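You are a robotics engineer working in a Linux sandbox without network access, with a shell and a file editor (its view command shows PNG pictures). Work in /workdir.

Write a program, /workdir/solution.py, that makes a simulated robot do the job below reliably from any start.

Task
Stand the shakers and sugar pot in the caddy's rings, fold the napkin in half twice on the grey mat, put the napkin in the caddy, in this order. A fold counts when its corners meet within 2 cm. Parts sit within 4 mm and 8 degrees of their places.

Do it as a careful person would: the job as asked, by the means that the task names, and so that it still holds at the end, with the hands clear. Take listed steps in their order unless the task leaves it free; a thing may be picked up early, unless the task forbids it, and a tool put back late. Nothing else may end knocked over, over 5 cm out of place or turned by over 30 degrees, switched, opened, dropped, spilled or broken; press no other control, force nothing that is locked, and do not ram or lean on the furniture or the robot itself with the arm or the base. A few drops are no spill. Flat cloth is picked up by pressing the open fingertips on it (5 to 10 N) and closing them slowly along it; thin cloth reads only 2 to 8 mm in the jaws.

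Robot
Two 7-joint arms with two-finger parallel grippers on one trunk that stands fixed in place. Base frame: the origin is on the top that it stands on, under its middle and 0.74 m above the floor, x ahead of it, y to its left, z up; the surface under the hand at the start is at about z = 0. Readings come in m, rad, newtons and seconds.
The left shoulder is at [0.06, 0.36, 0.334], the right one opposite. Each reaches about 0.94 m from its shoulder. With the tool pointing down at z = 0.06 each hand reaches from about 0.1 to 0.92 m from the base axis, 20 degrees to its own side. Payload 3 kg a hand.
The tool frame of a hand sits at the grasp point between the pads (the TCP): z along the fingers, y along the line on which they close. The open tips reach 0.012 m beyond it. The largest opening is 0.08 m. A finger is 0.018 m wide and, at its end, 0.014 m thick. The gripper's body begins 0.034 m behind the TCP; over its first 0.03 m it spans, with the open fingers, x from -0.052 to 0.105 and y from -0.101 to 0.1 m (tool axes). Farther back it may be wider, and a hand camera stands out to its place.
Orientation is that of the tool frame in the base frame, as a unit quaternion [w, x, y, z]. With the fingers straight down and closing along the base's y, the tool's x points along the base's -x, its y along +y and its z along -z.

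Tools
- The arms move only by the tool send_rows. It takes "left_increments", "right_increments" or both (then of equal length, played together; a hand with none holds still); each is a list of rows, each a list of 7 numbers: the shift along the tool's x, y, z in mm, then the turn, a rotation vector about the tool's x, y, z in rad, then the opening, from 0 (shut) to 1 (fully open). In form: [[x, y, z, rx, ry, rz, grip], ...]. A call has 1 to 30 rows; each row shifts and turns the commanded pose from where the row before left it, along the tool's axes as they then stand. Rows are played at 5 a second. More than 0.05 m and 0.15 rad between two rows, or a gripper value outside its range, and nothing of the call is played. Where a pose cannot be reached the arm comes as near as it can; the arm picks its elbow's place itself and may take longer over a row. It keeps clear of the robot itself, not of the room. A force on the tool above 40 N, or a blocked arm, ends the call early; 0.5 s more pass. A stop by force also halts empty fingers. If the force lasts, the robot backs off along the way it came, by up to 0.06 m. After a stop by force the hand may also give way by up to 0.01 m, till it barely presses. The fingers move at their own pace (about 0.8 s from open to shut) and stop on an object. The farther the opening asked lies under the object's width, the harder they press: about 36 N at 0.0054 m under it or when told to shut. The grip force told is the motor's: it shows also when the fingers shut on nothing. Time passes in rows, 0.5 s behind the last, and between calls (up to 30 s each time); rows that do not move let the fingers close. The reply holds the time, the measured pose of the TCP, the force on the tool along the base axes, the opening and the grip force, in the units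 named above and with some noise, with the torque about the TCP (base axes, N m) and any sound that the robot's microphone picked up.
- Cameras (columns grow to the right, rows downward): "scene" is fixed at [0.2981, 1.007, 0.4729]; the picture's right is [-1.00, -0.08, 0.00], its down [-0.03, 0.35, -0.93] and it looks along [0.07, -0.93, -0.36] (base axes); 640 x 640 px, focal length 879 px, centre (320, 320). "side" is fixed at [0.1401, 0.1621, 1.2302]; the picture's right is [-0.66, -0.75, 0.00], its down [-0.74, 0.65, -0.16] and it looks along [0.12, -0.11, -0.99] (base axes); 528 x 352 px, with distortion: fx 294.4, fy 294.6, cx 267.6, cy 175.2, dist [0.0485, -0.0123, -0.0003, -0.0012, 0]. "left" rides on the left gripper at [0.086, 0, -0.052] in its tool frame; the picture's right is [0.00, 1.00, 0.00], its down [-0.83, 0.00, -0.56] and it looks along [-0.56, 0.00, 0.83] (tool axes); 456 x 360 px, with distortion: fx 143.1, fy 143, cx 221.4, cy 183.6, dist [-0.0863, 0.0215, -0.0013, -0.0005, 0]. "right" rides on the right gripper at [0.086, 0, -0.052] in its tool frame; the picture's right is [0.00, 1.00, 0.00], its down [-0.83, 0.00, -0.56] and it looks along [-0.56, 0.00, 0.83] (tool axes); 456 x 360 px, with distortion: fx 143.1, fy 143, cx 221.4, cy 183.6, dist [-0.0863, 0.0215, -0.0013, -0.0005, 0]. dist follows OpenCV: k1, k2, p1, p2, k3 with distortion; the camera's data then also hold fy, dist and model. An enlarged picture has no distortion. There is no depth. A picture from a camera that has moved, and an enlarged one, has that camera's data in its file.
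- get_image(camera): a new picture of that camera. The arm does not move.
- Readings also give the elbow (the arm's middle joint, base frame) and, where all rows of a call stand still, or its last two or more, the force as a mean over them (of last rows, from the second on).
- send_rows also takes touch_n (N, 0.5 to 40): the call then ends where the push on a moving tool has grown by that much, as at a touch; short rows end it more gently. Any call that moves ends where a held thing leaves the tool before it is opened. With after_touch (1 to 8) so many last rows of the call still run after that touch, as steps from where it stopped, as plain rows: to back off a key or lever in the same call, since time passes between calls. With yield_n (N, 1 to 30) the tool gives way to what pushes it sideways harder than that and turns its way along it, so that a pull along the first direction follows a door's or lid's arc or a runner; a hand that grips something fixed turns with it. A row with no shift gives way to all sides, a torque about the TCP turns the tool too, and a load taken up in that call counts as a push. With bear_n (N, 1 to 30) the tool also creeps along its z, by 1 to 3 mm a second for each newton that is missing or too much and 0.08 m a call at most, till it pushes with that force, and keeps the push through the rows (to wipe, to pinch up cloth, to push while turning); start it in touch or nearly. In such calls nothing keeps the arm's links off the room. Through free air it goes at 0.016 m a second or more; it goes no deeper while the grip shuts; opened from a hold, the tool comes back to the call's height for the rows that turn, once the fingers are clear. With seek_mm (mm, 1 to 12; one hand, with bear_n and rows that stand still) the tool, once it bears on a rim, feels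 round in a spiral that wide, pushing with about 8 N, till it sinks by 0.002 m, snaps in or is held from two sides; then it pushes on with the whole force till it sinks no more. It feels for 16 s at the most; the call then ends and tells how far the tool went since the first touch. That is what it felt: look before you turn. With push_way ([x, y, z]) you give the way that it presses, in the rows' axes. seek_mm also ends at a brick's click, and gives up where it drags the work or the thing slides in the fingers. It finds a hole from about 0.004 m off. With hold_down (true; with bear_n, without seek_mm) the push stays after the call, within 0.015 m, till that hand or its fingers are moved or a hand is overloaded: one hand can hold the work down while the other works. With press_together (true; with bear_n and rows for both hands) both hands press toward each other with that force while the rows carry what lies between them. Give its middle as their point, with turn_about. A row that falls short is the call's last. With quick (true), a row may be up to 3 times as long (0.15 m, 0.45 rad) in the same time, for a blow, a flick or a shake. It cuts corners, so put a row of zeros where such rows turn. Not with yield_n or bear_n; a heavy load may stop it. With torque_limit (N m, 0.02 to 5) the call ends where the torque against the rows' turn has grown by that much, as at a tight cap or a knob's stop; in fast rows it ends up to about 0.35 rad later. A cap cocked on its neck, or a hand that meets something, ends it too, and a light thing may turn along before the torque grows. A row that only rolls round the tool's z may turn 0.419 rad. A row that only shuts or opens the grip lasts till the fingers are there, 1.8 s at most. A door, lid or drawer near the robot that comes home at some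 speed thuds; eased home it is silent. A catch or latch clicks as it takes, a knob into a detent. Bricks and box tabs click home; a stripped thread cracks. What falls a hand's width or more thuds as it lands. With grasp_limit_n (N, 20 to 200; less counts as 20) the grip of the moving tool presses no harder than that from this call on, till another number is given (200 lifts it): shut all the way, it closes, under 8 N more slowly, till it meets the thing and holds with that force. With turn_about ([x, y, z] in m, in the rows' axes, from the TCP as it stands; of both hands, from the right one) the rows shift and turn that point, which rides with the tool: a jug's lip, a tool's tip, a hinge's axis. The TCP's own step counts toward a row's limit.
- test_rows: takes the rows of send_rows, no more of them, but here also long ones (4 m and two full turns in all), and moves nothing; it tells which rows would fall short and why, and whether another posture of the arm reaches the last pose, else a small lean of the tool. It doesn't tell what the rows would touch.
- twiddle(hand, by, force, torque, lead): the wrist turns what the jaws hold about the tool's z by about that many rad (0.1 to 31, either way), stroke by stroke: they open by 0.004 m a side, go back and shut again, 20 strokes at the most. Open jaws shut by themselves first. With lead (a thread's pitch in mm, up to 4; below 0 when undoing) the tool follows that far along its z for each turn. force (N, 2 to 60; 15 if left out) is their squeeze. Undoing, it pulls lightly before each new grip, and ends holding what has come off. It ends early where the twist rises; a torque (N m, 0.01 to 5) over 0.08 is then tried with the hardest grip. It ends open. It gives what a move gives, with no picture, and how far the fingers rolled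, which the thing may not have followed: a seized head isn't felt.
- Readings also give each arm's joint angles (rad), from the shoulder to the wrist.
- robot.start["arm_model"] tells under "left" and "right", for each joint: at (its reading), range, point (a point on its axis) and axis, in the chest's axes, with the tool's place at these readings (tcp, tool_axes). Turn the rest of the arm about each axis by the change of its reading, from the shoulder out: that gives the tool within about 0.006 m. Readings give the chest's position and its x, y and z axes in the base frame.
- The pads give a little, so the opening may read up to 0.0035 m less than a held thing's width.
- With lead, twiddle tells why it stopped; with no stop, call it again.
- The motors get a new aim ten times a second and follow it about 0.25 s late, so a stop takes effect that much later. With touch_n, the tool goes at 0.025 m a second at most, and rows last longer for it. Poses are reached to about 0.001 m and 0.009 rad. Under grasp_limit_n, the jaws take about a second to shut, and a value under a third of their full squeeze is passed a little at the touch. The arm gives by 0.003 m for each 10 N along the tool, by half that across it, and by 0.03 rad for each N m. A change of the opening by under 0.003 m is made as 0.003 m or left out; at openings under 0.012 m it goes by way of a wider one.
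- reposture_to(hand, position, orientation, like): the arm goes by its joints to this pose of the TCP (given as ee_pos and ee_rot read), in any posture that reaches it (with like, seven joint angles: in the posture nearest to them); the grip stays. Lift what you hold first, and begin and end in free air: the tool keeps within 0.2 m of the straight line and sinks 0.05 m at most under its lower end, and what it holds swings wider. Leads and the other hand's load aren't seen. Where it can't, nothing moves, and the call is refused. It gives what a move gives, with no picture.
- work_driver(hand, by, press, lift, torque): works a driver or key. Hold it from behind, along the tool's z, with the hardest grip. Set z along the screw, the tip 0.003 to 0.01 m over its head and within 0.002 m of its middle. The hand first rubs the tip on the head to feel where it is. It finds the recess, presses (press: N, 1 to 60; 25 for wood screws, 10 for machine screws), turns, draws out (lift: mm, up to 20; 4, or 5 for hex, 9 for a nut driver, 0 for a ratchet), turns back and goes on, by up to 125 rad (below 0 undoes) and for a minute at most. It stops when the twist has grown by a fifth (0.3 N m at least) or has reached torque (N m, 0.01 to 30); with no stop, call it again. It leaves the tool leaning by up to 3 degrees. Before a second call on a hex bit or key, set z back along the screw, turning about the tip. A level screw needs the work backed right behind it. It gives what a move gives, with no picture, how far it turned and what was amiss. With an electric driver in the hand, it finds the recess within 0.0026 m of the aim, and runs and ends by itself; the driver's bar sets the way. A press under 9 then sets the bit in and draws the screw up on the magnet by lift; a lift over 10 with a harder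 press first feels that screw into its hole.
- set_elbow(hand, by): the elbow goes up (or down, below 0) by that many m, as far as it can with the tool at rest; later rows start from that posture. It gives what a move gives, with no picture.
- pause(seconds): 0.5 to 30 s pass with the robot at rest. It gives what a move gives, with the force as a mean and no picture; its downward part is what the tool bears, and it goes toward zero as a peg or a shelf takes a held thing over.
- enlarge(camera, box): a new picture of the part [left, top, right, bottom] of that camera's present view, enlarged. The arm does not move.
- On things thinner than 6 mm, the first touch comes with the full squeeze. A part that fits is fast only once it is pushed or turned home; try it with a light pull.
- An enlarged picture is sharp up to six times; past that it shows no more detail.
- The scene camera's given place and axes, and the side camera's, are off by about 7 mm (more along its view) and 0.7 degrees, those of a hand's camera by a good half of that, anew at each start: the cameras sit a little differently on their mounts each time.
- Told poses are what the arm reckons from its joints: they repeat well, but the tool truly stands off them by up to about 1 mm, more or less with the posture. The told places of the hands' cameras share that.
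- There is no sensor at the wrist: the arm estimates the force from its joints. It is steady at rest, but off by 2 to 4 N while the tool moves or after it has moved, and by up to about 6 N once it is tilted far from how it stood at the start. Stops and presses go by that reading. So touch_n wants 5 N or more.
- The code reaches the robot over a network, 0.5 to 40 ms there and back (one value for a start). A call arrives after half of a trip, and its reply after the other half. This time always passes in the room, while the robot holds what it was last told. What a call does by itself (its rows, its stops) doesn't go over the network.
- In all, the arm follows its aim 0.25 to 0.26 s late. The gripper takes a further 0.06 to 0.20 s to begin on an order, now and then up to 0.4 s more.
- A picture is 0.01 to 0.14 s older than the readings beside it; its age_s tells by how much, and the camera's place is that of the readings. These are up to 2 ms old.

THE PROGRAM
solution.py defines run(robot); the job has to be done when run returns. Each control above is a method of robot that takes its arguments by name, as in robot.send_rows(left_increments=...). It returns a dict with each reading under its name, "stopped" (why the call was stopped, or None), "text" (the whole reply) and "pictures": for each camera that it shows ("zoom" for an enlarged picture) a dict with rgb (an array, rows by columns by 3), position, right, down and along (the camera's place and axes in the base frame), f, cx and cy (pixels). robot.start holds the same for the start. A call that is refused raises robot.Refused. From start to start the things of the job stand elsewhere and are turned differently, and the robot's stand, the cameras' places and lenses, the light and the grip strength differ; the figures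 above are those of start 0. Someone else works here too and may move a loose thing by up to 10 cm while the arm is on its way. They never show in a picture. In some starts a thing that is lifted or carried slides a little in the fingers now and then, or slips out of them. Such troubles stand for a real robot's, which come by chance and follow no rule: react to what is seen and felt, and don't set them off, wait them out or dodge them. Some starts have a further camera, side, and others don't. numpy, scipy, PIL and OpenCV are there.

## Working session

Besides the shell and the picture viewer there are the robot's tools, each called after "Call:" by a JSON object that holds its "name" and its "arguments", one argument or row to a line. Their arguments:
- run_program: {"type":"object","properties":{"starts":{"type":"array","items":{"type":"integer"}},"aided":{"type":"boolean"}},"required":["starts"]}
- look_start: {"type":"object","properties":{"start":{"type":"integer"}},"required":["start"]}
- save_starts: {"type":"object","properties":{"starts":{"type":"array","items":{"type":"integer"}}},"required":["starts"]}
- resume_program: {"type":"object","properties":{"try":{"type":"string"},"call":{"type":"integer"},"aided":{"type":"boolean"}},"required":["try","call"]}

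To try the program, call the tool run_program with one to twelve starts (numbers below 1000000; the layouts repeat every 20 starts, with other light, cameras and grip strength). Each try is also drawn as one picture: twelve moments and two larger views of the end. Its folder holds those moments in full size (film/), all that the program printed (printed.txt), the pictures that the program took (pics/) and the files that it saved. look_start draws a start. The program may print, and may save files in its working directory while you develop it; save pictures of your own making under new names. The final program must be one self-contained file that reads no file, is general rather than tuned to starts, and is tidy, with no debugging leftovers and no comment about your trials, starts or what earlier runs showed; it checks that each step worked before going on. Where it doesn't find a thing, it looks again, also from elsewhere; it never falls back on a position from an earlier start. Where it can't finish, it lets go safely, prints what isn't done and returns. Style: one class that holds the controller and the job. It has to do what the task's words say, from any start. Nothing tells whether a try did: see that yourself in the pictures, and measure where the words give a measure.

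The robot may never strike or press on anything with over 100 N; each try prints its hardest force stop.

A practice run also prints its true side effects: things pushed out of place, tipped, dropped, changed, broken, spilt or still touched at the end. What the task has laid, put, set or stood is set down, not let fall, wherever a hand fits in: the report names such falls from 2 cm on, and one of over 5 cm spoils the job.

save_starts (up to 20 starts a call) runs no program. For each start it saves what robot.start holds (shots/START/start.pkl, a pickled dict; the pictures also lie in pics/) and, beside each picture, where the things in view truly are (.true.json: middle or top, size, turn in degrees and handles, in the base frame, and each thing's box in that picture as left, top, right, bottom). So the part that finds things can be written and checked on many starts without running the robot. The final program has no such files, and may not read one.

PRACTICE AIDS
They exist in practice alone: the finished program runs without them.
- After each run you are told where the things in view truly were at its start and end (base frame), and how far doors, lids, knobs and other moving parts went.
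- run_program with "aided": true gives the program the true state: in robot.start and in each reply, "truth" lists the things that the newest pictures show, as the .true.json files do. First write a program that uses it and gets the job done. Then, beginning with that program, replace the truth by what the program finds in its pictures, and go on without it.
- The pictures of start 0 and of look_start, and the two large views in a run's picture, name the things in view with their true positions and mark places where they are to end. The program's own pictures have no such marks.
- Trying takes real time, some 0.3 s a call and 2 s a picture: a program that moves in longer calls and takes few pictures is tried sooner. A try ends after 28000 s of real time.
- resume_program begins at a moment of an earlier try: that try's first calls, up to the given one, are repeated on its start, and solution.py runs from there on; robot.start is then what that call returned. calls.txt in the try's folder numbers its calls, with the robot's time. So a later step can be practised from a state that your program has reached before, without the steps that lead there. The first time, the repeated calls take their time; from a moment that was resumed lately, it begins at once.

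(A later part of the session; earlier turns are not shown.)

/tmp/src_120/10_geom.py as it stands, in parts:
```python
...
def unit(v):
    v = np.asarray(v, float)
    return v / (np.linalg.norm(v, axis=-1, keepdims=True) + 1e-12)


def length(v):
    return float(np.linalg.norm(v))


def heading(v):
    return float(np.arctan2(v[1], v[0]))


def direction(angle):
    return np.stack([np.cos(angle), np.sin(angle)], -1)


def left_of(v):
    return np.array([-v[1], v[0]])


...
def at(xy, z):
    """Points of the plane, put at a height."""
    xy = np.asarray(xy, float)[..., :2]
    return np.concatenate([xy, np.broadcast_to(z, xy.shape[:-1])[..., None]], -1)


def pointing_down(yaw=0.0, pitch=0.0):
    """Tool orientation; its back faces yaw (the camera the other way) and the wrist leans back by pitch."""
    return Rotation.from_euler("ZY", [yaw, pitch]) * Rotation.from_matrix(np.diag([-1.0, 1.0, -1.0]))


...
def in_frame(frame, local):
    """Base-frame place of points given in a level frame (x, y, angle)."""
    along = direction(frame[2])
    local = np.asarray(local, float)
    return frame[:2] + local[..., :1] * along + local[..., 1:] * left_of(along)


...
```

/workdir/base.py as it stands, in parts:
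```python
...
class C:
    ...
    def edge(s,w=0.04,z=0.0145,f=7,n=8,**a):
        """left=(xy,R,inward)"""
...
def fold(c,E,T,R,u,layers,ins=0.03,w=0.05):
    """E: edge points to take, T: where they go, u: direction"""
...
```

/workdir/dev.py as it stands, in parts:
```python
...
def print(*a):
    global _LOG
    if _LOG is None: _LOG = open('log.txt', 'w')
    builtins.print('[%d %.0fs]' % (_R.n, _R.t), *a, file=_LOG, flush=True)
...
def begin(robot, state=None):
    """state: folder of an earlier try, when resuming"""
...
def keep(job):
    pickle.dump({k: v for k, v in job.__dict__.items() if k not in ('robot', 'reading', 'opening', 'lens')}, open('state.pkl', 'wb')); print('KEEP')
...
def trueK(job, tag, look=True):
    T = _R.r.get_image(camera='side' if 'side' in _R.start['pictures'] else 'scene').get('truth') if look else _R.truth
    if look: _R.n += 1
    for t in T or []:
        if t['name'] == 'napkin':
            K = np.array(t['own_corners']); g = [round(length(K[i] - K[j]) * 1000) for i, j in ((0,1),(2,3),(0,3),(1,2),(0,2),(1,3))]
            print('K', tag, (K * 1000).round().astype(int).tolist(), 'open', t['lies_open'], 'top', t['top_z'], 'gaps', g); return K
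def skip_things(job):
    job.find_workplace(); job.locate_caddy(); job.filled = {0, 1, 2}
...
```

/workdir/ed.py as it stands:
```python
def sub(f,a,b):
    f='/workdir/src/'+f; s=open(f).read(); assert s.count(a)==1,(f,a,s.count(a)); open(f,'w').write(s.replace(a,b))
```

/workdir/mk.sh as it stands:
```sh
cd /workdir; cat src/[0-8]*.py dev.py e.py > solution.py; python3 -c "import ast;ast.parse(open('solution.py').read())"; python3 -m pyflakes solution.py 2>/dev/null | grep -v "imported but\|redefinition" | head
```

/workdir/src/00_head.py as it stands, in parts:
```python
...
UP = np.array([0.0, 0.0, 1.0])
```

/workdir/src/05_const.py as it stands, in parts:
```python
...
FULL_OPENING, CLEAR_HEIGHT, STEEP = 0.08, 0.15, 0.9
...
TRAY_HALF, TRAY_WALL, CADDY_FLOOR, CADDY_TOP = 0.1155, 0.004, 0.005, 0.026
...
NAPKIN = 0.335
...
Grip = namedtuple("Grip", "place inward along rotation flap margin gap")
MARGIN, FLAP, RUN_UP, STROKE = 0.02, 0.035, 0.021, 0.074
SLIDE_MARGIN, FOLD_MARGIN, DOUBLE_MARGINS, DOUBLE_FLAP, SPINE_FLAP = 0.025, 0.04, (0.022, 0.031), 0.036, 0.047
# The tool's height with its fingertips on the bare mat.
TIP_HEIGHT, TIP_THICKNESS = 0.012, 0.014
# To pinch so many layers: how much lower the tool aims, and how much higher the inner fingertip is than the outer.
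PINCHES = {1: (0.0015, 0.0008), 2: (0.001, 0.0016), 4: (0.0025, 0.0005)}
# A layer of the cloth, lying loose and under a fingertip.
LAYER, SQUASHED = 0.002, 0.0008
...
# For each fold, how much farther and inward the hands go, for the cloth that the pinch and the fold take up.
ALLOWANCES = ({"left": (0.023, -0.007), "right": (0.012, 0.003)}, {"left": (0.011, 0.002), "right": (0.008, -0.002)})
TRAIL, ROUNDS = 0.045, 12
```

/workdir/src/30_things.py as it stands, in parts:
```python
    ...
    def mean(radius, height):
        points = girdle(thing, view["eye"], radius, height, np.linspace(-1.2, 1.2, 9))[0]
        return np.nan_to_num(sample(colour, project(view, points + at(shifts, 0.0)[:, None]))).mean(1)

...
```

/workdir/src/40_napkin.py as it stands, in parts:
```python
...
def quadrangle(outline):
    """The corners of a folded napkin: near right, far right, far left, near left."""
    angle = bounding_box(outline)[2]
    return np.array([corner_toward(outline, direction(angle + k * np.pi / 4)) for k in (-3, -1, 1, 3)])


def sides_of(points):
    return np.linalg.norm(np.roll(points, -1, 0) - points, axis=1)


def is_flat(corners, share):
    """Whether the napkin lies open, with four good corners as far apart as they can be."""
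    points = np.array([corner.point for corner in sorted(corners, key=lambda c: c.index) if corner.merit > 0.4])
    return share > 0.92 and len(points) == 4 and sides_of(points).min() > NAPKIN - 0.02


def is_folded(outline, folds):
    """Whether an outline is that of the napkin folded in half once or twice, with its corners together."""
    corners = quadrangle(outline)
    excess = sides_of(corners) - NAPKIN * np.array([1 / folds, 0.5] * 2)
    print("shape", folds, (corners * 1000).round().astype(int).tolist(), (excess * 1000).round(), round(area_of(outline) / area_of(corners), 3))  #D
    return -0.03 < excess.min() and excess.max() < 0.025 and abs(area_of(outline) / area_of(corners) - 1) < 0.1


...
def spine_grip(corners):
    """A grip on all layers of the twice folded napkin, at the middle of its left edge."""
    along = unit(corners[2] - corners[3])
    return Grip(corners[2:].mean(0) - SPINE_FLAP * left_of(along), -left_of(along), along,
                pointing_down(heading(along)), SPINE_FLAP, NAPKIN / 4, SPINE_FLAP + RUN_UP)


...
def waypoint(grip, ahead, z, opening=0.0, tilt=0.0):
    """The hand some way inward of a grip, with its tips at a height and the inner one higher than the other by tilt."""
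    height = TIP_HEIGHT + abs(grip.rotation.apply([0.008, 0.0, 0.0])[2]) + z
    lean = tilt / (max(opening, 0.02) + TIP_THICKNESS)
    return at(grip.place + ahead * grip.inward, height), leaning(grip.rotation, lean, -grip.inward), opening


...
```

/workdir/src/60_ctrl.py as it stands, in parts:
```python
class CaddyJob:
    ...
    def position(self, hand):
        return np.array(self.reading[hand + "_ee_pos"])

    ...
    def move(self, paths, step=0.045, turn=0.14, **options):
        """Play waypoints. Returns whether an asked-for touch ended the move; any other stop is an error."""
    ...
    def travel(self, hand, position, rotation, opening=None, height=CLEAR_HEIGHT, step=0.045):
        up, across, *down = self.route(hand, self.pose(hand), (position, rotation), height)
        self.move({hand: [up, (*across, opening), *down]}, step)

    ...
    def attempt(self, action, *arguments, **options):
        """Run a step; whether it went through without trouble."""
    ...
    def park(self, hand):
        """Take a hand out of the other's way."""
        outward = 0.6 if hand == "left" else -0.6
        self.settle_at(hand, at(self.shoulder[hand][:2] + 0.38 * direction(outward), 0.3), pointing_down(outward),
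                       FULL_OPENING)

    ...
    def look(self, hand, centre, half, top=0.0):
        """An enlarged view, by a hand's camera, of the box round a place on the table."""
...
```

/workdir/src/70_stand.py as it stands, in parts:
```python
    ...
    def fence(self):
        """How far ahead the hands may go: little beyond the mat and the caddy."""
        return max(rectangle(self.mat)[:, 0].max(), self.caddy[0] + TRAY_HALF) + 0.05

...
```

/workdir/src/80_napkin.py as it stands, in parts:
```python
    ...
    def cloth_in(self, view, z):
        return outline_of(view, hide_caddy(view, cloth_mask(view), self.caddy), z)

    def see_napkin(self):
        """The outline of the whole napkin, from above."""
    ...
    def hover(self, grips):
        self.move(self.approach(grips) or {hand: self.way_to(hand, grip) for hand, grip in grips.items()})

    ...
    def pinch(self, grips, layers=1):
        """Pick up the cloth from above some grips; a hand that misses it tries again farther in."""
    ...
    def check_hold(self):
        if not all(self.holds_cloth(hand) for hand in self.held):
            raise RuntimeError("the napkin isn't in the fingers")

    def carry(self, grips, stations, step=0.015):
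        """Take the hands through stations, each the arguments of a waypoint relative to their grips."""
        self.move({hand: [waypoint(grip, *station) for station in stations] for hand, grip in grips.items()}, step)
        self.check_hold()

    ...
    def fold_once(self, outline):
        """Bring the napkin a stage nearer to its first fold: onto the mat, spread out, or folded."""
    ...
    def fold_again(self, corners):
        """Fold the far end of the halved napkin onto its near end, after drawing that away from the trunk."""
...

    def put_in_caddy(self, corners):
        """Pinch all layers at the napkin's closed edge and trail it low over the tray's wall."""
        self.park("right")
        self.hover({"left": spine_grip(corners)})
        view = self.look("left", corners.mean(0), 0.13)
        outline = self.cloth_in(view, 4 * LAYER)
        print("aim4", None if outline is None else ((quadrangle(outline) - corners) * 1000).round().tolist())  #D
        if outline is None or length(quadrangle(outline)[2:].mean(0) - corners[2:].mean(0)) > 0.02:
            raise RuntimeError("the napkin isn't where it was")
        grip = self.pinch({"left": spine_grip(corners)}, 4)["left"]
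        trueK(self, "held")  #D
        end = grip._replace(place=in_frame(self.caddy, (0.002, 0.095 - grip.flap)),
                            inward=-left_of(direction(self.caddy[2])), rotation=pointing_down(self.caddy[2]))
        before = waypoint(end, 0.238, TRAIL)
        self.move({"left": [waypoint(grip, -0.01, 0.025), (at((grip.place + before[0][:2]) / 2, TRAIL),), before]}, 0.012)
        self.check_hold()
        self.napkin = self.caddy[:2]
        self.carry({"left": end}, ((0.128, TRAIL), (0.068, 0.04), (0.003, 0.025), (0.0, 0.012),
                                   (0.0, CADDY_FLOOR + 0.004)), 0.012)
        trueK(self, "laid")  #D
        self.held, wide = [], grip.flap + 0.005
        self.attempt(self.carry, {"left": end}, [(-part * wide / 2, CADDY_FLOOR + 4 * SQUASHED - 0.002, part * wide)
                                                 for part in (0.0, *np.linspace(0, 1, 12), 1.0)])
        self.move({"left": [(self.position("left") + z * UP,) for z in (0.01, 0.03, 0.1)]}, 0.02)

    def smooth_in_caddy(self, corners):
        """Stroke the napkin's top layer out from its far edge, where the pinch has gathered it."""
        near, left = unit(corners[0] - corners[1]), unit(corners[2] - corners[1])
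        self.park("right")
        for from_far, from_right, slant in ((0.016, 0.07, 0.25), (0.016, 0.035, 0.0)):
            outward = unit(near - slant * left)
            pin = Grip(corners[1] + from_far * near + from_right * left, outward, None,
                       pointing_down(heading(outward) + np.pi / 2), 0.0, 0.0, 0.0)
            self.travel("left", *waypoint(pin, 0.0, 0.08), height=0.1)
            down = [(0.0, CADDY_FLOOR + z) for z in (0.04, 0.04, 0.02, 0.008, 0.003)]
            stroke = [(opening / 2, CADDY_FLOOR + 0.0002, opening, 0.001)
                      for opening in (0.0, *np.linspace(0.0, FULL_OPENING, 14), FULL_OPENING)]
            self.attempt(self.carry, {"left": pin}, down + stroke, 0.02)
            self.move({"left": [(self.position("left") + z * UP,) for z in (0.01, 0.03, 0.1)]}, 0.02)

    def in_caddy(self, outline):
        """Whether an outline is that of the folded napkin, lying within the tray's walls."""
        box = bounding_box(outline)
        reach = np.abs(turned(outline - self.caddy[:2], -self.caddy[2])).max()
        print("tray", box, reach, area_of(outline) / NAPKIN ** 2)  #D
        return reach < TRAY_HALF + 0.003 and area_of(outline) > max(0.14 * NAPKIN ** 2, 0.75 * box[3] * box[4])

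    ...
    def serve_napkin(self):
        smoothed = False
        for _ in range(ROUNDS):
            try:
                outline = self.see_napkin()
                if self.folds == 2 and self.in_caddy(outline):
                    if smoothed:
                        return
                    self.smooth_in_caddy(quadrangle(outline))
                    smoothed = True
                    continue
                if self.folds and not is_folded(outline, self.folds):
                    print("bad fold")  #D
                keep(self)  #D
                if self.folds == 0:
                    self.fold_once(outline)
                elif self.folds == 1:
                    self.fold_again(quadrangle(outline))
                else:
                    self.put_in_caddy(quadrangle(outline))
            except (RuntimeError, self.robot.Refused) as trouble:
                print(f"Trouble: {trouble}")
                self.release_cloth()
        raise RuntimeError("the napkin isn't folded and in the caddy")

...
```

View /workdir/v/m.png

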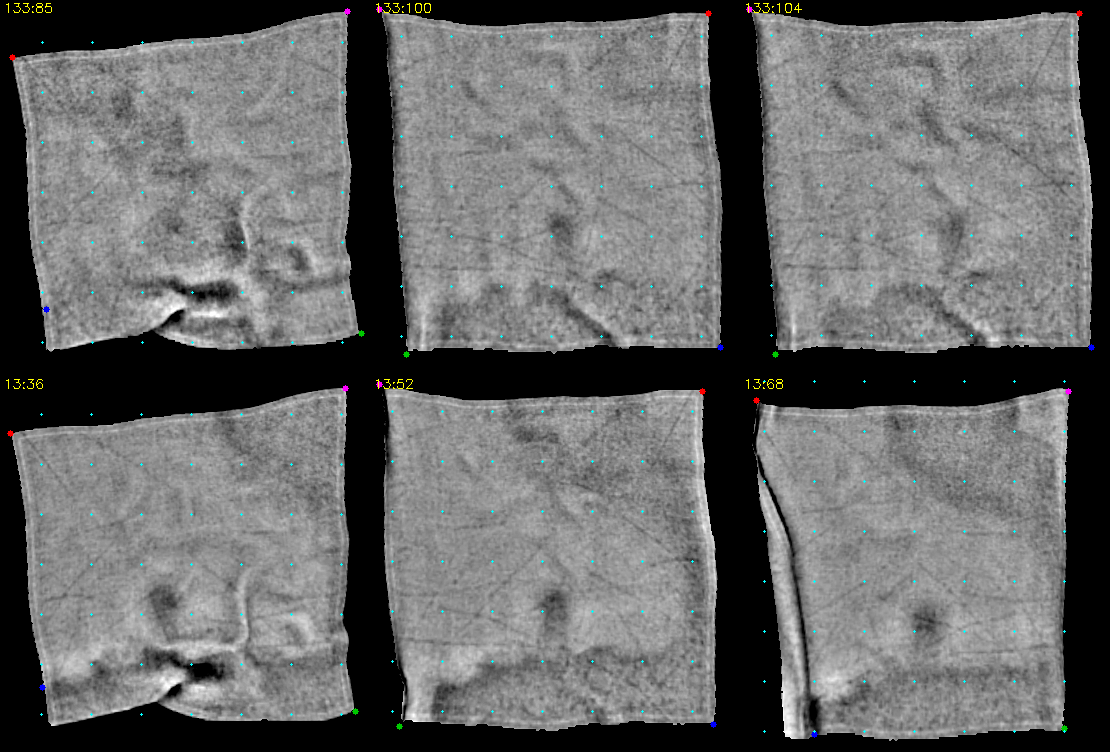

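```bash
cd /workdir; cp -r src /tmp/src_122; cat > /tmp/p1.py <<'EOF'
from ed import sub
sub('40_napkin.py','''    """Whether the napkin lies open, with four good corners as far apart as they can be."""
    points = np.array([corner.point for corner in sorted(corners, key=lambda c: c.index) if corner.merit > 0.4])
    return share > 0.92 and len(points) == 4 and sides_of(points).min() > NAPKIN - 0.02
''','''    """Whether the napkin lies open, with four good corners, two taut edges and little slack between these."""
    points = np.array([corner.point for corner in sorted(corners, key=lambda c: c.index) if corner.merit > 0.4])
    if share < 0.92 or len(points) != 4:
        return False
    slack = NAPKIN - sides_of(points).reshape(2, 2).min(0)
    return slack.min() < 0.02 and slack.max() < 0.04
''')
sub('40_napkin.py','''    """A grip on all layers of the twice folded napkin, at the middle of its left edge."""
    along = unit(corners[2] - corners[3])
    return Grip(corners[2:].mean(0) - SPINE_FLAP * left_of(along), -left_of(along), along,
                pointing_down(heading(along)), SPINE_FLAP, NAPKIN / 4, SPINE_FLAP + RUN_UP)
''','''    """A grip on all layers of the twice folded napkin, at its left edge and toward the second fold."""
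    along = unit(corners[2] - corners[3])
    return Grip(corners[2:].mean(0) + SPINE_SHIFT * along - SPINE_FLAP * left_of(along), -left_of(along), along,
                pointing_down(heading(along)), SPINE_FLAP, NAPKIN / 4, SPINE_FLAP + RUN_UP)
''')
sub('05_const.py','''SLIDE_MARGIN, FOLD_MARGIN, DOUBLE_MARGINS, DOUBLE_FLAP, SPINE_FLAP = 0.025, 0.04, (0.022, 0.031), 0.036, 0.047
''','''SLIDE_MARGIN, FOLD_MARGIN, DOUBLE_MARGINS, DOUBLE_FLAP = 0.025, 0.04, (0.022, 0.031), 0.036
SPINE_FLAP, SPINE_SHIFT = 0.047, 0.025
''')
sub('05_const.py','{"left": (0.023, -0.007), "right": (0.012, 0.003)}, {"left": (0.011, 0.002), "right": (0.008, -0.002)}','{"left": (0.028, -0.007), "right": (0.009, 0.003)}, {"left": (0.005, 0.002), "right": (0.002, -0.002)}')
sub('05_const.py','4: (0.0025, 0.0005)','4: (0.003, 0.0008)')
s=open('/workdir/src/80_napkin.py').read()
a=s.index('    def put_in_caddy'); b=s.index('    def in_caddy')
s=s[:a]+'''    def put_in_caddy(self, corners):
        """Pinch all layers at the napkin's closed edge and trail it low over the tray's wall."""
        self.park("right")
        self.hover({"left": spine_grip(corners)})
        view = self.look("left", corners.mean(0), 0.13)
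        outline = self.cloth_in(view, 4 * LAYER)
        print("aim4", None if outline is None else ((quadrangle(outline) - corners) * 1000).round().tolist())  #D
        if outline is None or length(quadrangle(outline)[2:].mean(0) - corners[2:].mean(0)) > 0.02:
            raise RuntimeError("the napkin isn't where it was")
        grip = self.pinch({"left": spine_grip(corners)}, 4)["left"]
        self.look("left", grip.place, 0.09)  #D
        trueK(self, "held", False)  #D
        end = grip._replace(place=in_frame(self.caddy, (SPINE_SHIFT - 0.012, 0.086 - grip.flap)),
                            inward=-left_of(direction(self.caddy[2])), rotation=pointing_down(self.caddy[2]))
        before = waypoint(end, 0.229, TRAIL)
        self.move({"left": [waypoint(grip, -0.01, 0.025), (at((grip.place + before[0][:2]) / 2, TRAIL),), before]}, 0.012)
        self.check_hold()
        self.napkin = self.caddy[:2]
        self.carry({"left": end}, ((0.119, TRAIL), (0.059, 0.04), (0.003, 0.025), (0.0, 0.012),
                                   (0.0, CADDY_FLOOR + 0.004)), 0.012)
        trueK(self, "laid")  #D
        self.undo_pinch(end, CADDY_FLOOR)

    def undo_pinch(self, grip, floor):
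        """Let go of the folded napkin by the reverse of the stroke that gathered it."""
        self.held, wide = [], grip.flap + 0.003
        self.attempt(self.carry, {"left": grip}, [(-part * wide / 2, floor + 4 * SQUASHED - 0.002, part * wide)
                                                  for part in (0.0, *np.linspace(0, 1, 12), 1.0)])
        self.move({"left": [(self.position("left") + z * UP,) for z in (0.01, 0.03, 0.1)]}, 0.02)

    def smooth_top(self, corners, floor):
        """Pin the twice folded napkin at its far edge and stroke the slack of its top layer out toward the corners."""
        near, left = unit(corners[0] - corners[1]), unit(corners[2] - corners[1])
        self.park("right")
        for from_right, slant in ((0.07, 0.25), (0.035, 0.0)):
            outward, place = unit(near - slant * left), corners[1] + from_right * left
            place = place + max(0.018, place[0] - self.fence() + 0.105) * near
            pin = Grip(place, outward, None, pointing_down(heading(outward) + np.pi / 2), 0.0, 0.0, 0.0)
            self.travel("left", *waypoint(pin, 0.0, 0.08), height=0.1)
            down = [(0.0, floor + z) for z in (0.04, 0.04, 0.02, 0.008, 0.003)]
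            stroke = [(opening / 2, floor + 0.0002, opening, 0.001)
                      for opening in (0.0, *np.linspace(0.0, FULL_OPENING, 14), FULL_OPENING)]
            self.attempt(self.carry, {"left": pin}, down + stroke, 0.02)
            print("w iron", self.position("left"), self.reading["left_ft_force"]); trueK(self, "iron")  #D
            self.move({"left": [(self.position("left") + z * UP,) for z in (0.01, 0.03, 0.1)]}, 0.02)

'''+s[b:]
s=s.replace('self.smooth_in_caddy(quadrangle(outline))','self.smooth_top(quadrangle(outline), CADDY_FLOOR)')
open('/workdir/src/80_napkin.py','w').write(s)
EOF
python3 /tmp/p1.py
cat > e.py <<'EOF'
def until(job, folds):
    for _ in range(8):
        job.last = o = job.see_napkin()
        if job.folds == folds: keep(job); return
        if job.folds: is_folded(o, 1); job.fold_again(quadrangle(o))
        else: job.fold_once(o)
@guarded
def run(robot):
    job = begin(robot)
    skip_things(job); until(job, 2); is_folded(job.last, 2)
    job.smooth_top(quadrangle(job.last), 0.0); o = job.see_napkin(); is_folded(o, 2)
    job.put_in_caddy(quadrangle(o)); o = job.see_napkin(); job.in_caddy(o); keep(job)
    job.smooth_top(quadrangle(o), CADDY_FLOOR); job.in_caddy(job.see_napkin())
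EOF
sh mk.sh
```

```text
Traceback (most recent call last):
  File "/tmp/p1.py", line 1, in <module>
    from ed import sub
  File "/tmp/ed.py", line 5, in <module>
    i=s.index("                    self.napkin, self.tried, self.dragged = end - 0.2 * onward"); j=s.index("                    self.drop_edge({hand: grip._replace(place=end")
ValueError: substring not found
```

Call:
{"name": "run_program", "arguments": {
  "starts": [0,2,3,4,5,6,7,8,9,10,11,13],
  "aided": true
}}

```text
start 0: the program ran to its end; ended at 217 s after 103 calls; force stops 0; side effects: none; picture: runs/123_start0/film.png
truly, at the start (base frame, m): shaker middle [0.137, 0.21, 0.037], turned 102.0 degrees; shaker middle [0.464, 0.287, 0.037], turned 108.0 degrees; sugar pot middle [0.249, 0.316, 0.037], turned 91.0 degrees; napkin middle [0.276, 0.108, 0.014], its own corners [[0.219, 0.187, 0.001], [0.19, 0.031, 0.001], [0.351, 0.022, 0.001], [0.353, 0.205, 0.001]], 30% lying open; grey mat top [0.4, -0.285, 0.0], turned 90.0 degrees; caddy top [0.575, 0.125, 0.005], turned 90.0 degrees; caddy middle [0.544, 0.125, 0.013], turned 90.0 degrees
truly, at the end (base frame, m): shaker middle [0.137, 0.21, 0.037], turned 102.0 degrees; shaker middle [0.464, 0.287, 0.037], turned 108.0 degrees; sugar pot middle [0.249, 0.316, 0.037], turned 91.0 degrees; napkin middle [0.492, -0.203, 0.004], its own corners [[0.424, -0.296, 0.001], [0.425, -0.29, 0.002], [0.42, -0.298, 0.006], [0.426, -0.292, 0.006]], 27% lying open; grey mat top [0.4, -0.285, 0.0], turned 90.0 degrees; caddy top [0.575, 0.125, 0.005], turned 90.0 degrees
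EXC AttributeError: 'CaddyJob' object has no attribute 'smooth_top'

start 2: the program ran to its end; ended at 217 s after 102 calls; force stops 0; side effects: none; picture: runs/123_start2/film.png
truly, at the start (base frame, m): shaker middle [0.093, 0.122, 0.037], turned 121.0 degrees; shaker middle [0.362, 0.236, 0.037], turned 91.0 degrees; sugar pot middle [0.284, 0.255, 0.037], turned 125.0 degrees; napkin middle [0.276, 0.108, 0.014], its own corners [[0.219, 0.187, 0.001], [0.19, 0.031, 0.001], [0.351, 0.022, 0.001], [0.353, 0.205, 0.001]], 30% lying open; grey mat top [0.4, -0.285, 0.0], turned 90.0 degrees; caddy top [0.575, 0.125, 0.005], turned 90.0 degrees; caddy middle [0.544, 0.125, 0.013], turned 90.0 degrees
truly, at the end (base frame, m): shaker middle [0.093, 0.122, 0.037], turned 121.0 degrees; shaker middle [0.362, 0.236, 0.037], turned 91.0 degrees; sugar pot middle [0.284, 0.255, 0.037], turned 125.0 degrees; napkin middle [0.489, -0.208, 0.004], its own corners [[0.419, -0.293, 0.001], [0.424, -0.289, 0.002], [0.402, -0.295, 0.001], [0.424, -0.297, 0.01]], 28% lying open; grey mat top [0.4, -0.285, 0.0], turned 90.0 degrees; caddy top [0.575, 0.125, 0.005], turned 90.0 degrees
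EXC AttributeError: 'CaddyJob' object has no attribute 'smooth_top'

start 3: the program ran to its end; ended at 213 s after 103 calls; force stops 0; side effects: none; picture: runs/123_start3/film.png
truly, at the start (base frame, m): shaker middle [0.132, 0.166, 0.037], turned 78.0 degrees; shaker middle [0.346, 0.255, 0.037], turned 122.0 degrees; sugar pot middle [0.369, 0.358, 0.037], turned 122.0 degrees; napkin middle [0.276, 0.108, 0.014], its own corners [[0.219, 0.187, 0.001], [0.19, 0.031, 0.001], [0.351, 0.022, 0.001], [0.353, 0.205, 0.001]], 30% lying open; grey mat top [0.4, -0.285, 0.0], turned 90.0 degrees; caddy top [0.575, 0.125, 0.005], turned 90.0 degrees; caddy middle [0.544, 0.125, 0.013], turned 90.0 degrees
truly, at the end (base frame, m): shaker middle [0.132, 0.166, 0.037], turned 78.0 degrees; shaker middle [0.346, 0.255, 0.037], turned 122.0 degrees; sugar pot middle [0.369, 0.358, 0.037], turned 122.0 degrees; napkin middle [0.497, -0.209, 0.004], its own corners [[0.423, -0.298, 0.001], [0.423, -0.291, 0.002], [0.419, -0.3, 0.002], [0.432, -0.292, 0.015]], 28% lying open; grey mat top [0.4, -0.285, 0.0], turned 90.0 degrees; caddy top [0.575, 0.125, 0.005], turned 90.0 degrees
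EXC AttributeError: 'CaddyJob' object has no attribute 'smooth_top'

start 4: the program ran to its end; ended at 220 s after 103 calls; force stops 0; side effects: none; picture: runs/123_start4/film.png
truly, at the start (base frame, m): shaker middle [0.144, 0.21, 0.037], turned 123.0 degrees; shaker middle [0.272, 0.238, 0.037], turned 83.0 degrees; sugar pot middle [0.324, 0.335, 0.037], turned 128.0 degrees; napkin middle [0.276, 0.108, 0.014], its own corners [[0.219, 0.187, 0.001], [0.19, 0.031, 0.001], [0.351, 0.022, 0.001], [0.353, 0.205, 0.001]], 30% lying open; grey mat top [0.4, -0.285, 0.0], turned 90.0 degrees; caddy top [0.575, 0.125, 0.005], turned 90.0 degrees; caddy middle [0.544, 0.125, 0.013], turned 90.0 degrees
truly, at the end (base frame, m): shaker middle [0.144, 0.21, 0.037], turned 123.0 degrees; shaker middle [0.272, 0.238, 0.037], turned 83.0 degrees; sugar pot middle [0.324, 0.335, 0.037], turned 128.0 degrees; napkin middle [0.498, -0.206, 0.004], its own corners [[0.425, -0.295, 0.001], [0.427, -0.291, 0.002], [0.423, -0.3, 0.007], [0.432, -0.293, 0.013]], 27% lying open; grey mat top [0.4, -0.285, 0.0], turned 90.0 degrees; caddy top [0.575, 0.125, 0.005], turned 90.0 degrees
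EXC AttributeError: 'CaddyJob' object has no attribute 'smooth_top'

start 5: the program ran to its end; ended at 212 s after 103 calls; force stops 0; side effects: none; picture: runs/123_start5/film.png
truly, at the start (base frame, m): shaker middle [0.239, 0.242, 0.037], turned 112.0 degrees; shaker middle [0.349, 0.246, 0.037], turned 105.0 degrees; sugar pot middle [0.331, 0.344, 0.037], turned 70.0 degrees; napkin middle [0.276, 0.108, 0.014], its own corners [[0.219, 0.187, 0.001], [0.19, 0.031, 0.001], [0.351, 0.022, 0.001], [0.353, 0.205, 0.001]], 30% lying open; grey mat top [0.4, -0.285, 0.0], turned 90.0 degrees; caddy top [0.575, 0.125, 0.005], turned 90.0 degrees; caddy middle [0.544, 0.125, 0.013], turned 90.0 degrees
truly, at the end (base frame, m): shaker middle [0.239, 0.242, 0.037], turned 112.0 degrees; shaker middle [0.349, 0.246, 0.037], turned 105.0 degrees; sugar pot middle [0.331, 0.344, 0.037], turned 70.0 degrees; napkin middle [0.492, -0.209, 0.004], its own corners [[0.419, -0.292, 0.001], [0.421, -0.285, 0.002], [0.413, -0.304, 0.008], [0.426, -0.301, 0.004]], 29% lying open; grey mat top [0.4, -0.285, 0.0], turned 90.0 degrees; caddy top [0.575, 0.125, 0.005], turned 90.0 degrees
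EXC AttributeError: 'CaddyJob' object has no attribute 'smooth_top'

start 6: the program ran to its end; ended at 210 s after 102 calls; force stops 0; side effects: none; picture: runs/123_start6/film.png
truly, at the start (base frame, m): shaker middle [0.125, 0.162, 0.037], turned 93.0 degrees; shaker middle [0.314, 0.233, 0.037], turned 103.0 degrees; sugar pot middle [0.402, 0.348, 0.037], turned 111.0 degrees; napkin middle [0.276, 0.108, 0.014], its own corners [[0.219, 0.187, 0.001], [0.19, 0.031, 0.001], [0.351, 0.022, 0.001], [0.353, 0.205, 0.001]], 30% lying open; grey mat top [0.4, -0.285, 0.0], turned 90.0 degrees; caddy top [0.575, 0.125, 0.005], turned 90.0 degrees; caddy middle [0.544, 0.125, 0.013], turned 90.0 degrees
truly, at the end (base frame, m): shaker middle [0.125, 0.162, 0.037], turned 93.0 degrees; shaker middle [0.314, 0.233, 0.037], turned 103.0 degrees; sugar pot middle [0.402, 0.348, 0.037], turned 111.0 degrees; napkin middle [0.483, -0.21, 0.004], its own corners [[0.413, -0.296, 0.001], [0.415, -0.29, 0.002], [0.402, -0.304, 0.01], [0.416, -0.304, 0.003]], 28% lying open; grey mat top [0.4, -0.285, 0.0], turned 90.0 degrees; caddy top [0.575, 0.125, 0.005], turned 90.0 degrees
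EXC AttributeError: 'CaddyJob' object has no attribute 'smooth_top'

start 7: the program ran to its end; ended at 220 s after 102 calls; force stops 0; side effects: none; picture: runs/123_start7/film.png
truly, at the start (base frame, m): shaker middle [0.125, 0.198, 0.037], turned 65.0 degrees; shaker middle [0.417, 0.291, 0.037], turned 123.0 degrees; sugar pot middle [0.284, 0.267, 0.037], turned 100.0 degrees; napkin middle [0.276, 0.108, 0.014], its own corners [[0.219, 0.187, 0.001], [0.19, 0.031, 0.001], [0.351, 0.022, 0.001], [0.353, 0.205, 0.001]], 30% lying open; grey mat top [0.4, -0.285, 0.0], turned 90.0 degrees; caddy top [0.575, 0.125, 0.005], turned 90.0 degrees; caddy middle [0.544, 0.125, 0.013], turned 90.0 degrees
truly, at the end (base frame, m): shaker middle [0.125, 0.198, 0.037], turned 65.0 degrees; shaker middle [0.417, 0.291, 0.037], turned 123.0 degrees; sugar pot middle [0.284, 0.267, 0.037], turned 100.0 degrees; napkin middle [0.484, -0.21, 0.004], its own corners [[0.423, -0.305, 0.001], [0.426, -0.299, 0.002], [0.414, -0.308, 0.004], [0.421, -0.296, 0.013]], 28% lying open; grey mat top [0.4, -0.285, 0.0], turned 90.0 degrees; caddy top [0.575, 0.125, 0.005], turned 90.0 degrees
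EXC AttributeError: 'CaddyJob' object has no attribute 'smooth_top'

start 8: the program ran to its end; ended at 215 s after 102 calls; force stops 0; side effects: none; picture: runs/123_start8/film.png
truly, at the start (base frame, m): shaker middle [0.129, 0.158, 0.037], turned 82.0 degrees; shaker middle [0.294, 0.255, 0.037], turned 126.0 degrees; sugar pot middle [0.411, 0.356, 0.037], turned 107.0 degrees; napkin middle [0.276, 0.108, 0.014], its own corners [[0.219, 0.187, 0.001], [0.19, 0.031, 0.001], [0.351, 0.022, 0.001], [0.353, 0.205, 0.001]], 30% lying open; grey mat top [0.4, -0.285, 0.0], turned 90.0 degrees; caddy top [0.575, 0.125, 0.005], turned 90.0 degrees; caddy middle [0.544, 0.125, 0.013], turned 90.0 degrees
truly, at the end (base frame, m): shaker middle [0.129, 0.158, 0.037], turned 82.0 degrees; shaker middle [0.294, 0.255, 0.037], turned 126.0 degrees; sugar pot middle [0.411, 0.356, 0.037], turned 107.0 degrees; napkin middle [0.49, -0.214, 0.004], its own corners [[0.417, -0.301, 0.001], [0.42, -0.294, 0.002], [0.416, -0.307, 0.008], [0.43, -0.309, 0.003]], 28% lying open; grey mat top [0.4, -0.285, 0.0], turned 90.0 degrees; caddy top [0.575, 0.125, 0.005], turned 90.0 degrees
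EXC AttributeError: 'CaddyJob' object has no attribute 'smooth_top'

start 9: the program ran to its end; ended at 214 s after 103 calls; force stops 0; side effects: none; picture: runs/123_start9/film.png
truly, at the start (base frame, m): shaker middle [0.17, 0.244, 0.037], turned 77.0 degrees; shaker middle [0.234, 0.257, 0.037], turned 87.0 degrees; sugar pot middle [0.266, 0.326, 0.037], turned 115.0 degrees; napkin middle [0.276, 0.108, 0.014], its own corners [[0.219, 0.187, 0.001], [0.19, 0.031, 0.001], [0.351, 0.022, 0.001], [0.353, 0.205, 0.001]], 30% lying open; grey mat top [0.4, -0.285, 0.0], turned 90.0 degrees; caddy top [0.575, 0.125, 0.005], turned 90.0 degrees; caddy middle [0.544, 0.125, 0.013], turned 90.0 degrees
truly, at the end (base frame, m): shaker middle [0.17, 0.244, 0.037], turned 77.0 degrees; shaker middle [0.234, 0.257, 0.037], turned 87.0 degrees; sugar pot middle [0.266, 0.326, 0.037], turned 115.0 degrees; napkin middle [0.485, -0.208, 0.004], its own corners [[0.418, -0.294, 0.001], [0.419, -0.288, 0.002], [0.405, -0.305, 0.004], [0.422, -0.301, 0.004]], 29% lying open; grey mat top [0.4, -0.285, 0.0], turned 90.0 degrees; caddy top [0.575, 0.125, 0.005], turned 90.0 degrees
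EXC AttributeError: 'CaddyJob' object has no attribute 'smooth_top'

start 10: the program ran to its end; ended at 213 s after 103 calls; force stops 0; side effects: none; picture: runs/123_start10/film.png
truly, at the start (base frame, m): shaker middle [0.123, 0.161, 0.037], turned 78.0 degrees; shaker middle [0.363, 0.246, 0.037], turned 99.0 degrees; sugar pot middle [0.377, 0.341, 0.037], turned 104.0 degrees; napkin middle [0.276, 0.108, 0.014], its own corners [[0.219, 0.187, 0.001], [0.19, 0.031, 0.001], [0.351, 0.022, 0.001], [0.353, 0.205, 0.001]], 30% lying open; grey mat top [0.4, -0.285, 0.0], turned 90.0 degrees; caddy top [0.575, 0.125, 0.005], turned 90.0 degrees; caddy middle [0.544, 0.125, 0.013], turned 90.0 degrees
truly, at the end (base frame, m): shaker middle [0.123, 0.161, 0.037], turned 78.0 degrees; shaker middle [0.363, 0.246, 0.037], turned 99.0 degrees; sugar pot middle [0.377, 0.341, 0.037], turned 104.0 degrees; napkin middle [0.489, -0.195, 0.004], its own corners [[0.414, -0.281, 0.001], [0.417, -0.274, 0.002], [0.404, -0.283, 0.006], [0.423, -0.279, 0.015]], 28% lying open; grey mat top [0.4, -0.285, 0.0], turned 90.0 degrees; caddy top [0.575, 0.125, 0.005], turned 90.0 degrees
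EXC AttributeError: 'CaddyJob' object has no attribute 'smooth_top'

start 11: the program ran to its end; ended at 213 s after 101 calls; force stops 0; side effects: none; picture: runs/123_start11/film.png
truly, at the start (base frame, m): shaker middle [0.244, 0.311, 0.037], turned 69.0 degrees; shaker middle [0.311, 0.247, 0.037], turned 105.0 degrees; sugar pot middle [0.321, 0.332, 0.037], turned 118.0 degrees; napkin middle [0.276, 0.108, 0.014], its own corners [[0.219, 0.187, 0.001], [0.19, 0.031, 0.001], [0.351, 0.022, 0.001], [0.353, 0.205, 0.001]], 30% lying open; grey mat top [0.4, -0.285, 0.0], turned 90.0 degrees; caddy top [0.575, 0.125, 0.005], turned 90.0 degrees; caddy middle [0.544, 0.125, 0.013], turned 90.0 degrees
truly, at the end (base frame, m): shaker middle [0.244, 0.311, 0.037], turned 69.0 degrees; shaker middle [0.311, 0.247, 0.037], turned 105.0 degrees; sugar pot middle [0.321, 0.332, 0.037], turned 118.0 degrees; napkin middle [0.485, -0.203, 0.004], its own corners [[0.418, -0.29, 0.001], [0.419, -0.283, 0.002], [0.402, -0.297, 0.004], [0.417, -0.294, 0.004]], 29% lying open; grey mat top [0.4, -0.285, 0.0], turned 90.0 degrees; caddy top [0.575, 0.125, 0.005], turned 90.0 degrees
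EXC AttributeError: 'CaddyJob' object has no attribute 'smooth_top'

start 13: the program ran to its end; ended at 281 s after 130 calls; force stops 0; side effects: none; picture: runs/123_start13/film.png
truly, at the start (base frame, m): shaker middle [0.132, 0.218, 0.037], turned 95.0 degrees; shaker middle [0.311, 0.205, 0.037], turned 75.0 degrees; sugar pot middle [0.24, 0.234, 0.037], turned 127.0 degrees; napkin middle [0.226, 0.058, 0.014], its own corners [[0.169, 0.137, 0.001], [0.14, -0.019, 0.001], [0.301, -0.028, 0.001], [0.303, 0.155, 0.001]], 30% lying open; grey mat top [0.35, -0.335, 0.0], turned 90.0 degrees; caddy top [0.525, 0.075, 0.005], turned 90.0 degrees; caddy middle [0.494, 0.075, 0.013], turned 90.0 degrees
truly, at the end (base frame, m): shaker middle [0.132, 0.218, 0.037], turned 95.0 degrees; shaker middle [0.311, 0.205, 0.037], turned 75.0 degrees; sugar pot middle [0.24, 0.234, 0.037], turned 127.0 degrees; napkin middle [0.436, -0.291, 0.004], its own corners [[0.263, -0.2, 0.002], [0.285, -0.403, 0.002], [0.599, -0.397, 0.003], [0.594, -0.181, 0.003]], 74% lying open; grey mat top [0.35, -0.335, 0.0], turned 90.0 degrees; caddy top [0.525, 0.075, 0.005], turned 90.0 degrees; caddy middle [0.494, 0.075, 0.013], turned 90.0 degrees; folded purple t-shirt middle [0.491, -0.744, 0.052], turned -90.0 degrees; folded purple t-shirt middle [0.497, -0.75, 0.031], turned -89.0 degrees; folded purple t-shirt middle [0.5, -0.746, 0.01], turned -91.0 degrees
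EXC AttributeError: 'CaddyJob' object has no attribute 'smooth_top'
```

```bash
cd /workdir; diff -r src /tmp/src_122 && echo same; rm -f /tmp/ed.py; python3 - < /tmp/p1.py && sh mk.sh && grep -c smooth_top solution.py; python3 st.py 123
```

```text
same
4
0 n4 F1(2 4 -2)(-1 -8 6) |(1 6 1)(-4 -2 5)(2 4 5) 10
2 n4 F1(7 2 0)(2 -4 5) |(5 4 1)(-17 -2 0)(5 -4 9) 23
3 n4 F1(2 3 -1)(-3 -12 6) |(0 7 1)(-4 -2 1)(9 6 14) 20
4 n4 F1(3 3 -1)(0 -7 6) |(2 4 1)(-2 -5 6)(7 2 12) 14
5 n4 F1(4 4 -2)(0 -9 6) |(2 7 1)(-6 -12 7)(7 -9 3) 21
6 n4 F1(3 4 -1)(0 -9 7) |(2 6 1)(-11 -8 9)(3 -8 2) 20
7 n4 F1(4 3 -1)(-4 -10 7) |(3 6 1)(-9 -3 3)(-2 9 12) 16
8 n4 F1(4 4 -2)(0 -9 6) |(3 7 1)(-1 -6 7)(13 -8 2) 18
9 n4 F1(2 4 -1)(0 -9 6) |(1 6 1)(-13 -11 3)(4 -7 3) 22
10 n4 F1(3 5 -1)(1 -12 7) |(3 7 1)(-10 -2 5)(9 2 14) 21
11 n4 F1(2 4 -2)(0 -9 8) |(1 7 1)(-16 -7 3)(-1 -4 3) 22
13 n8
```

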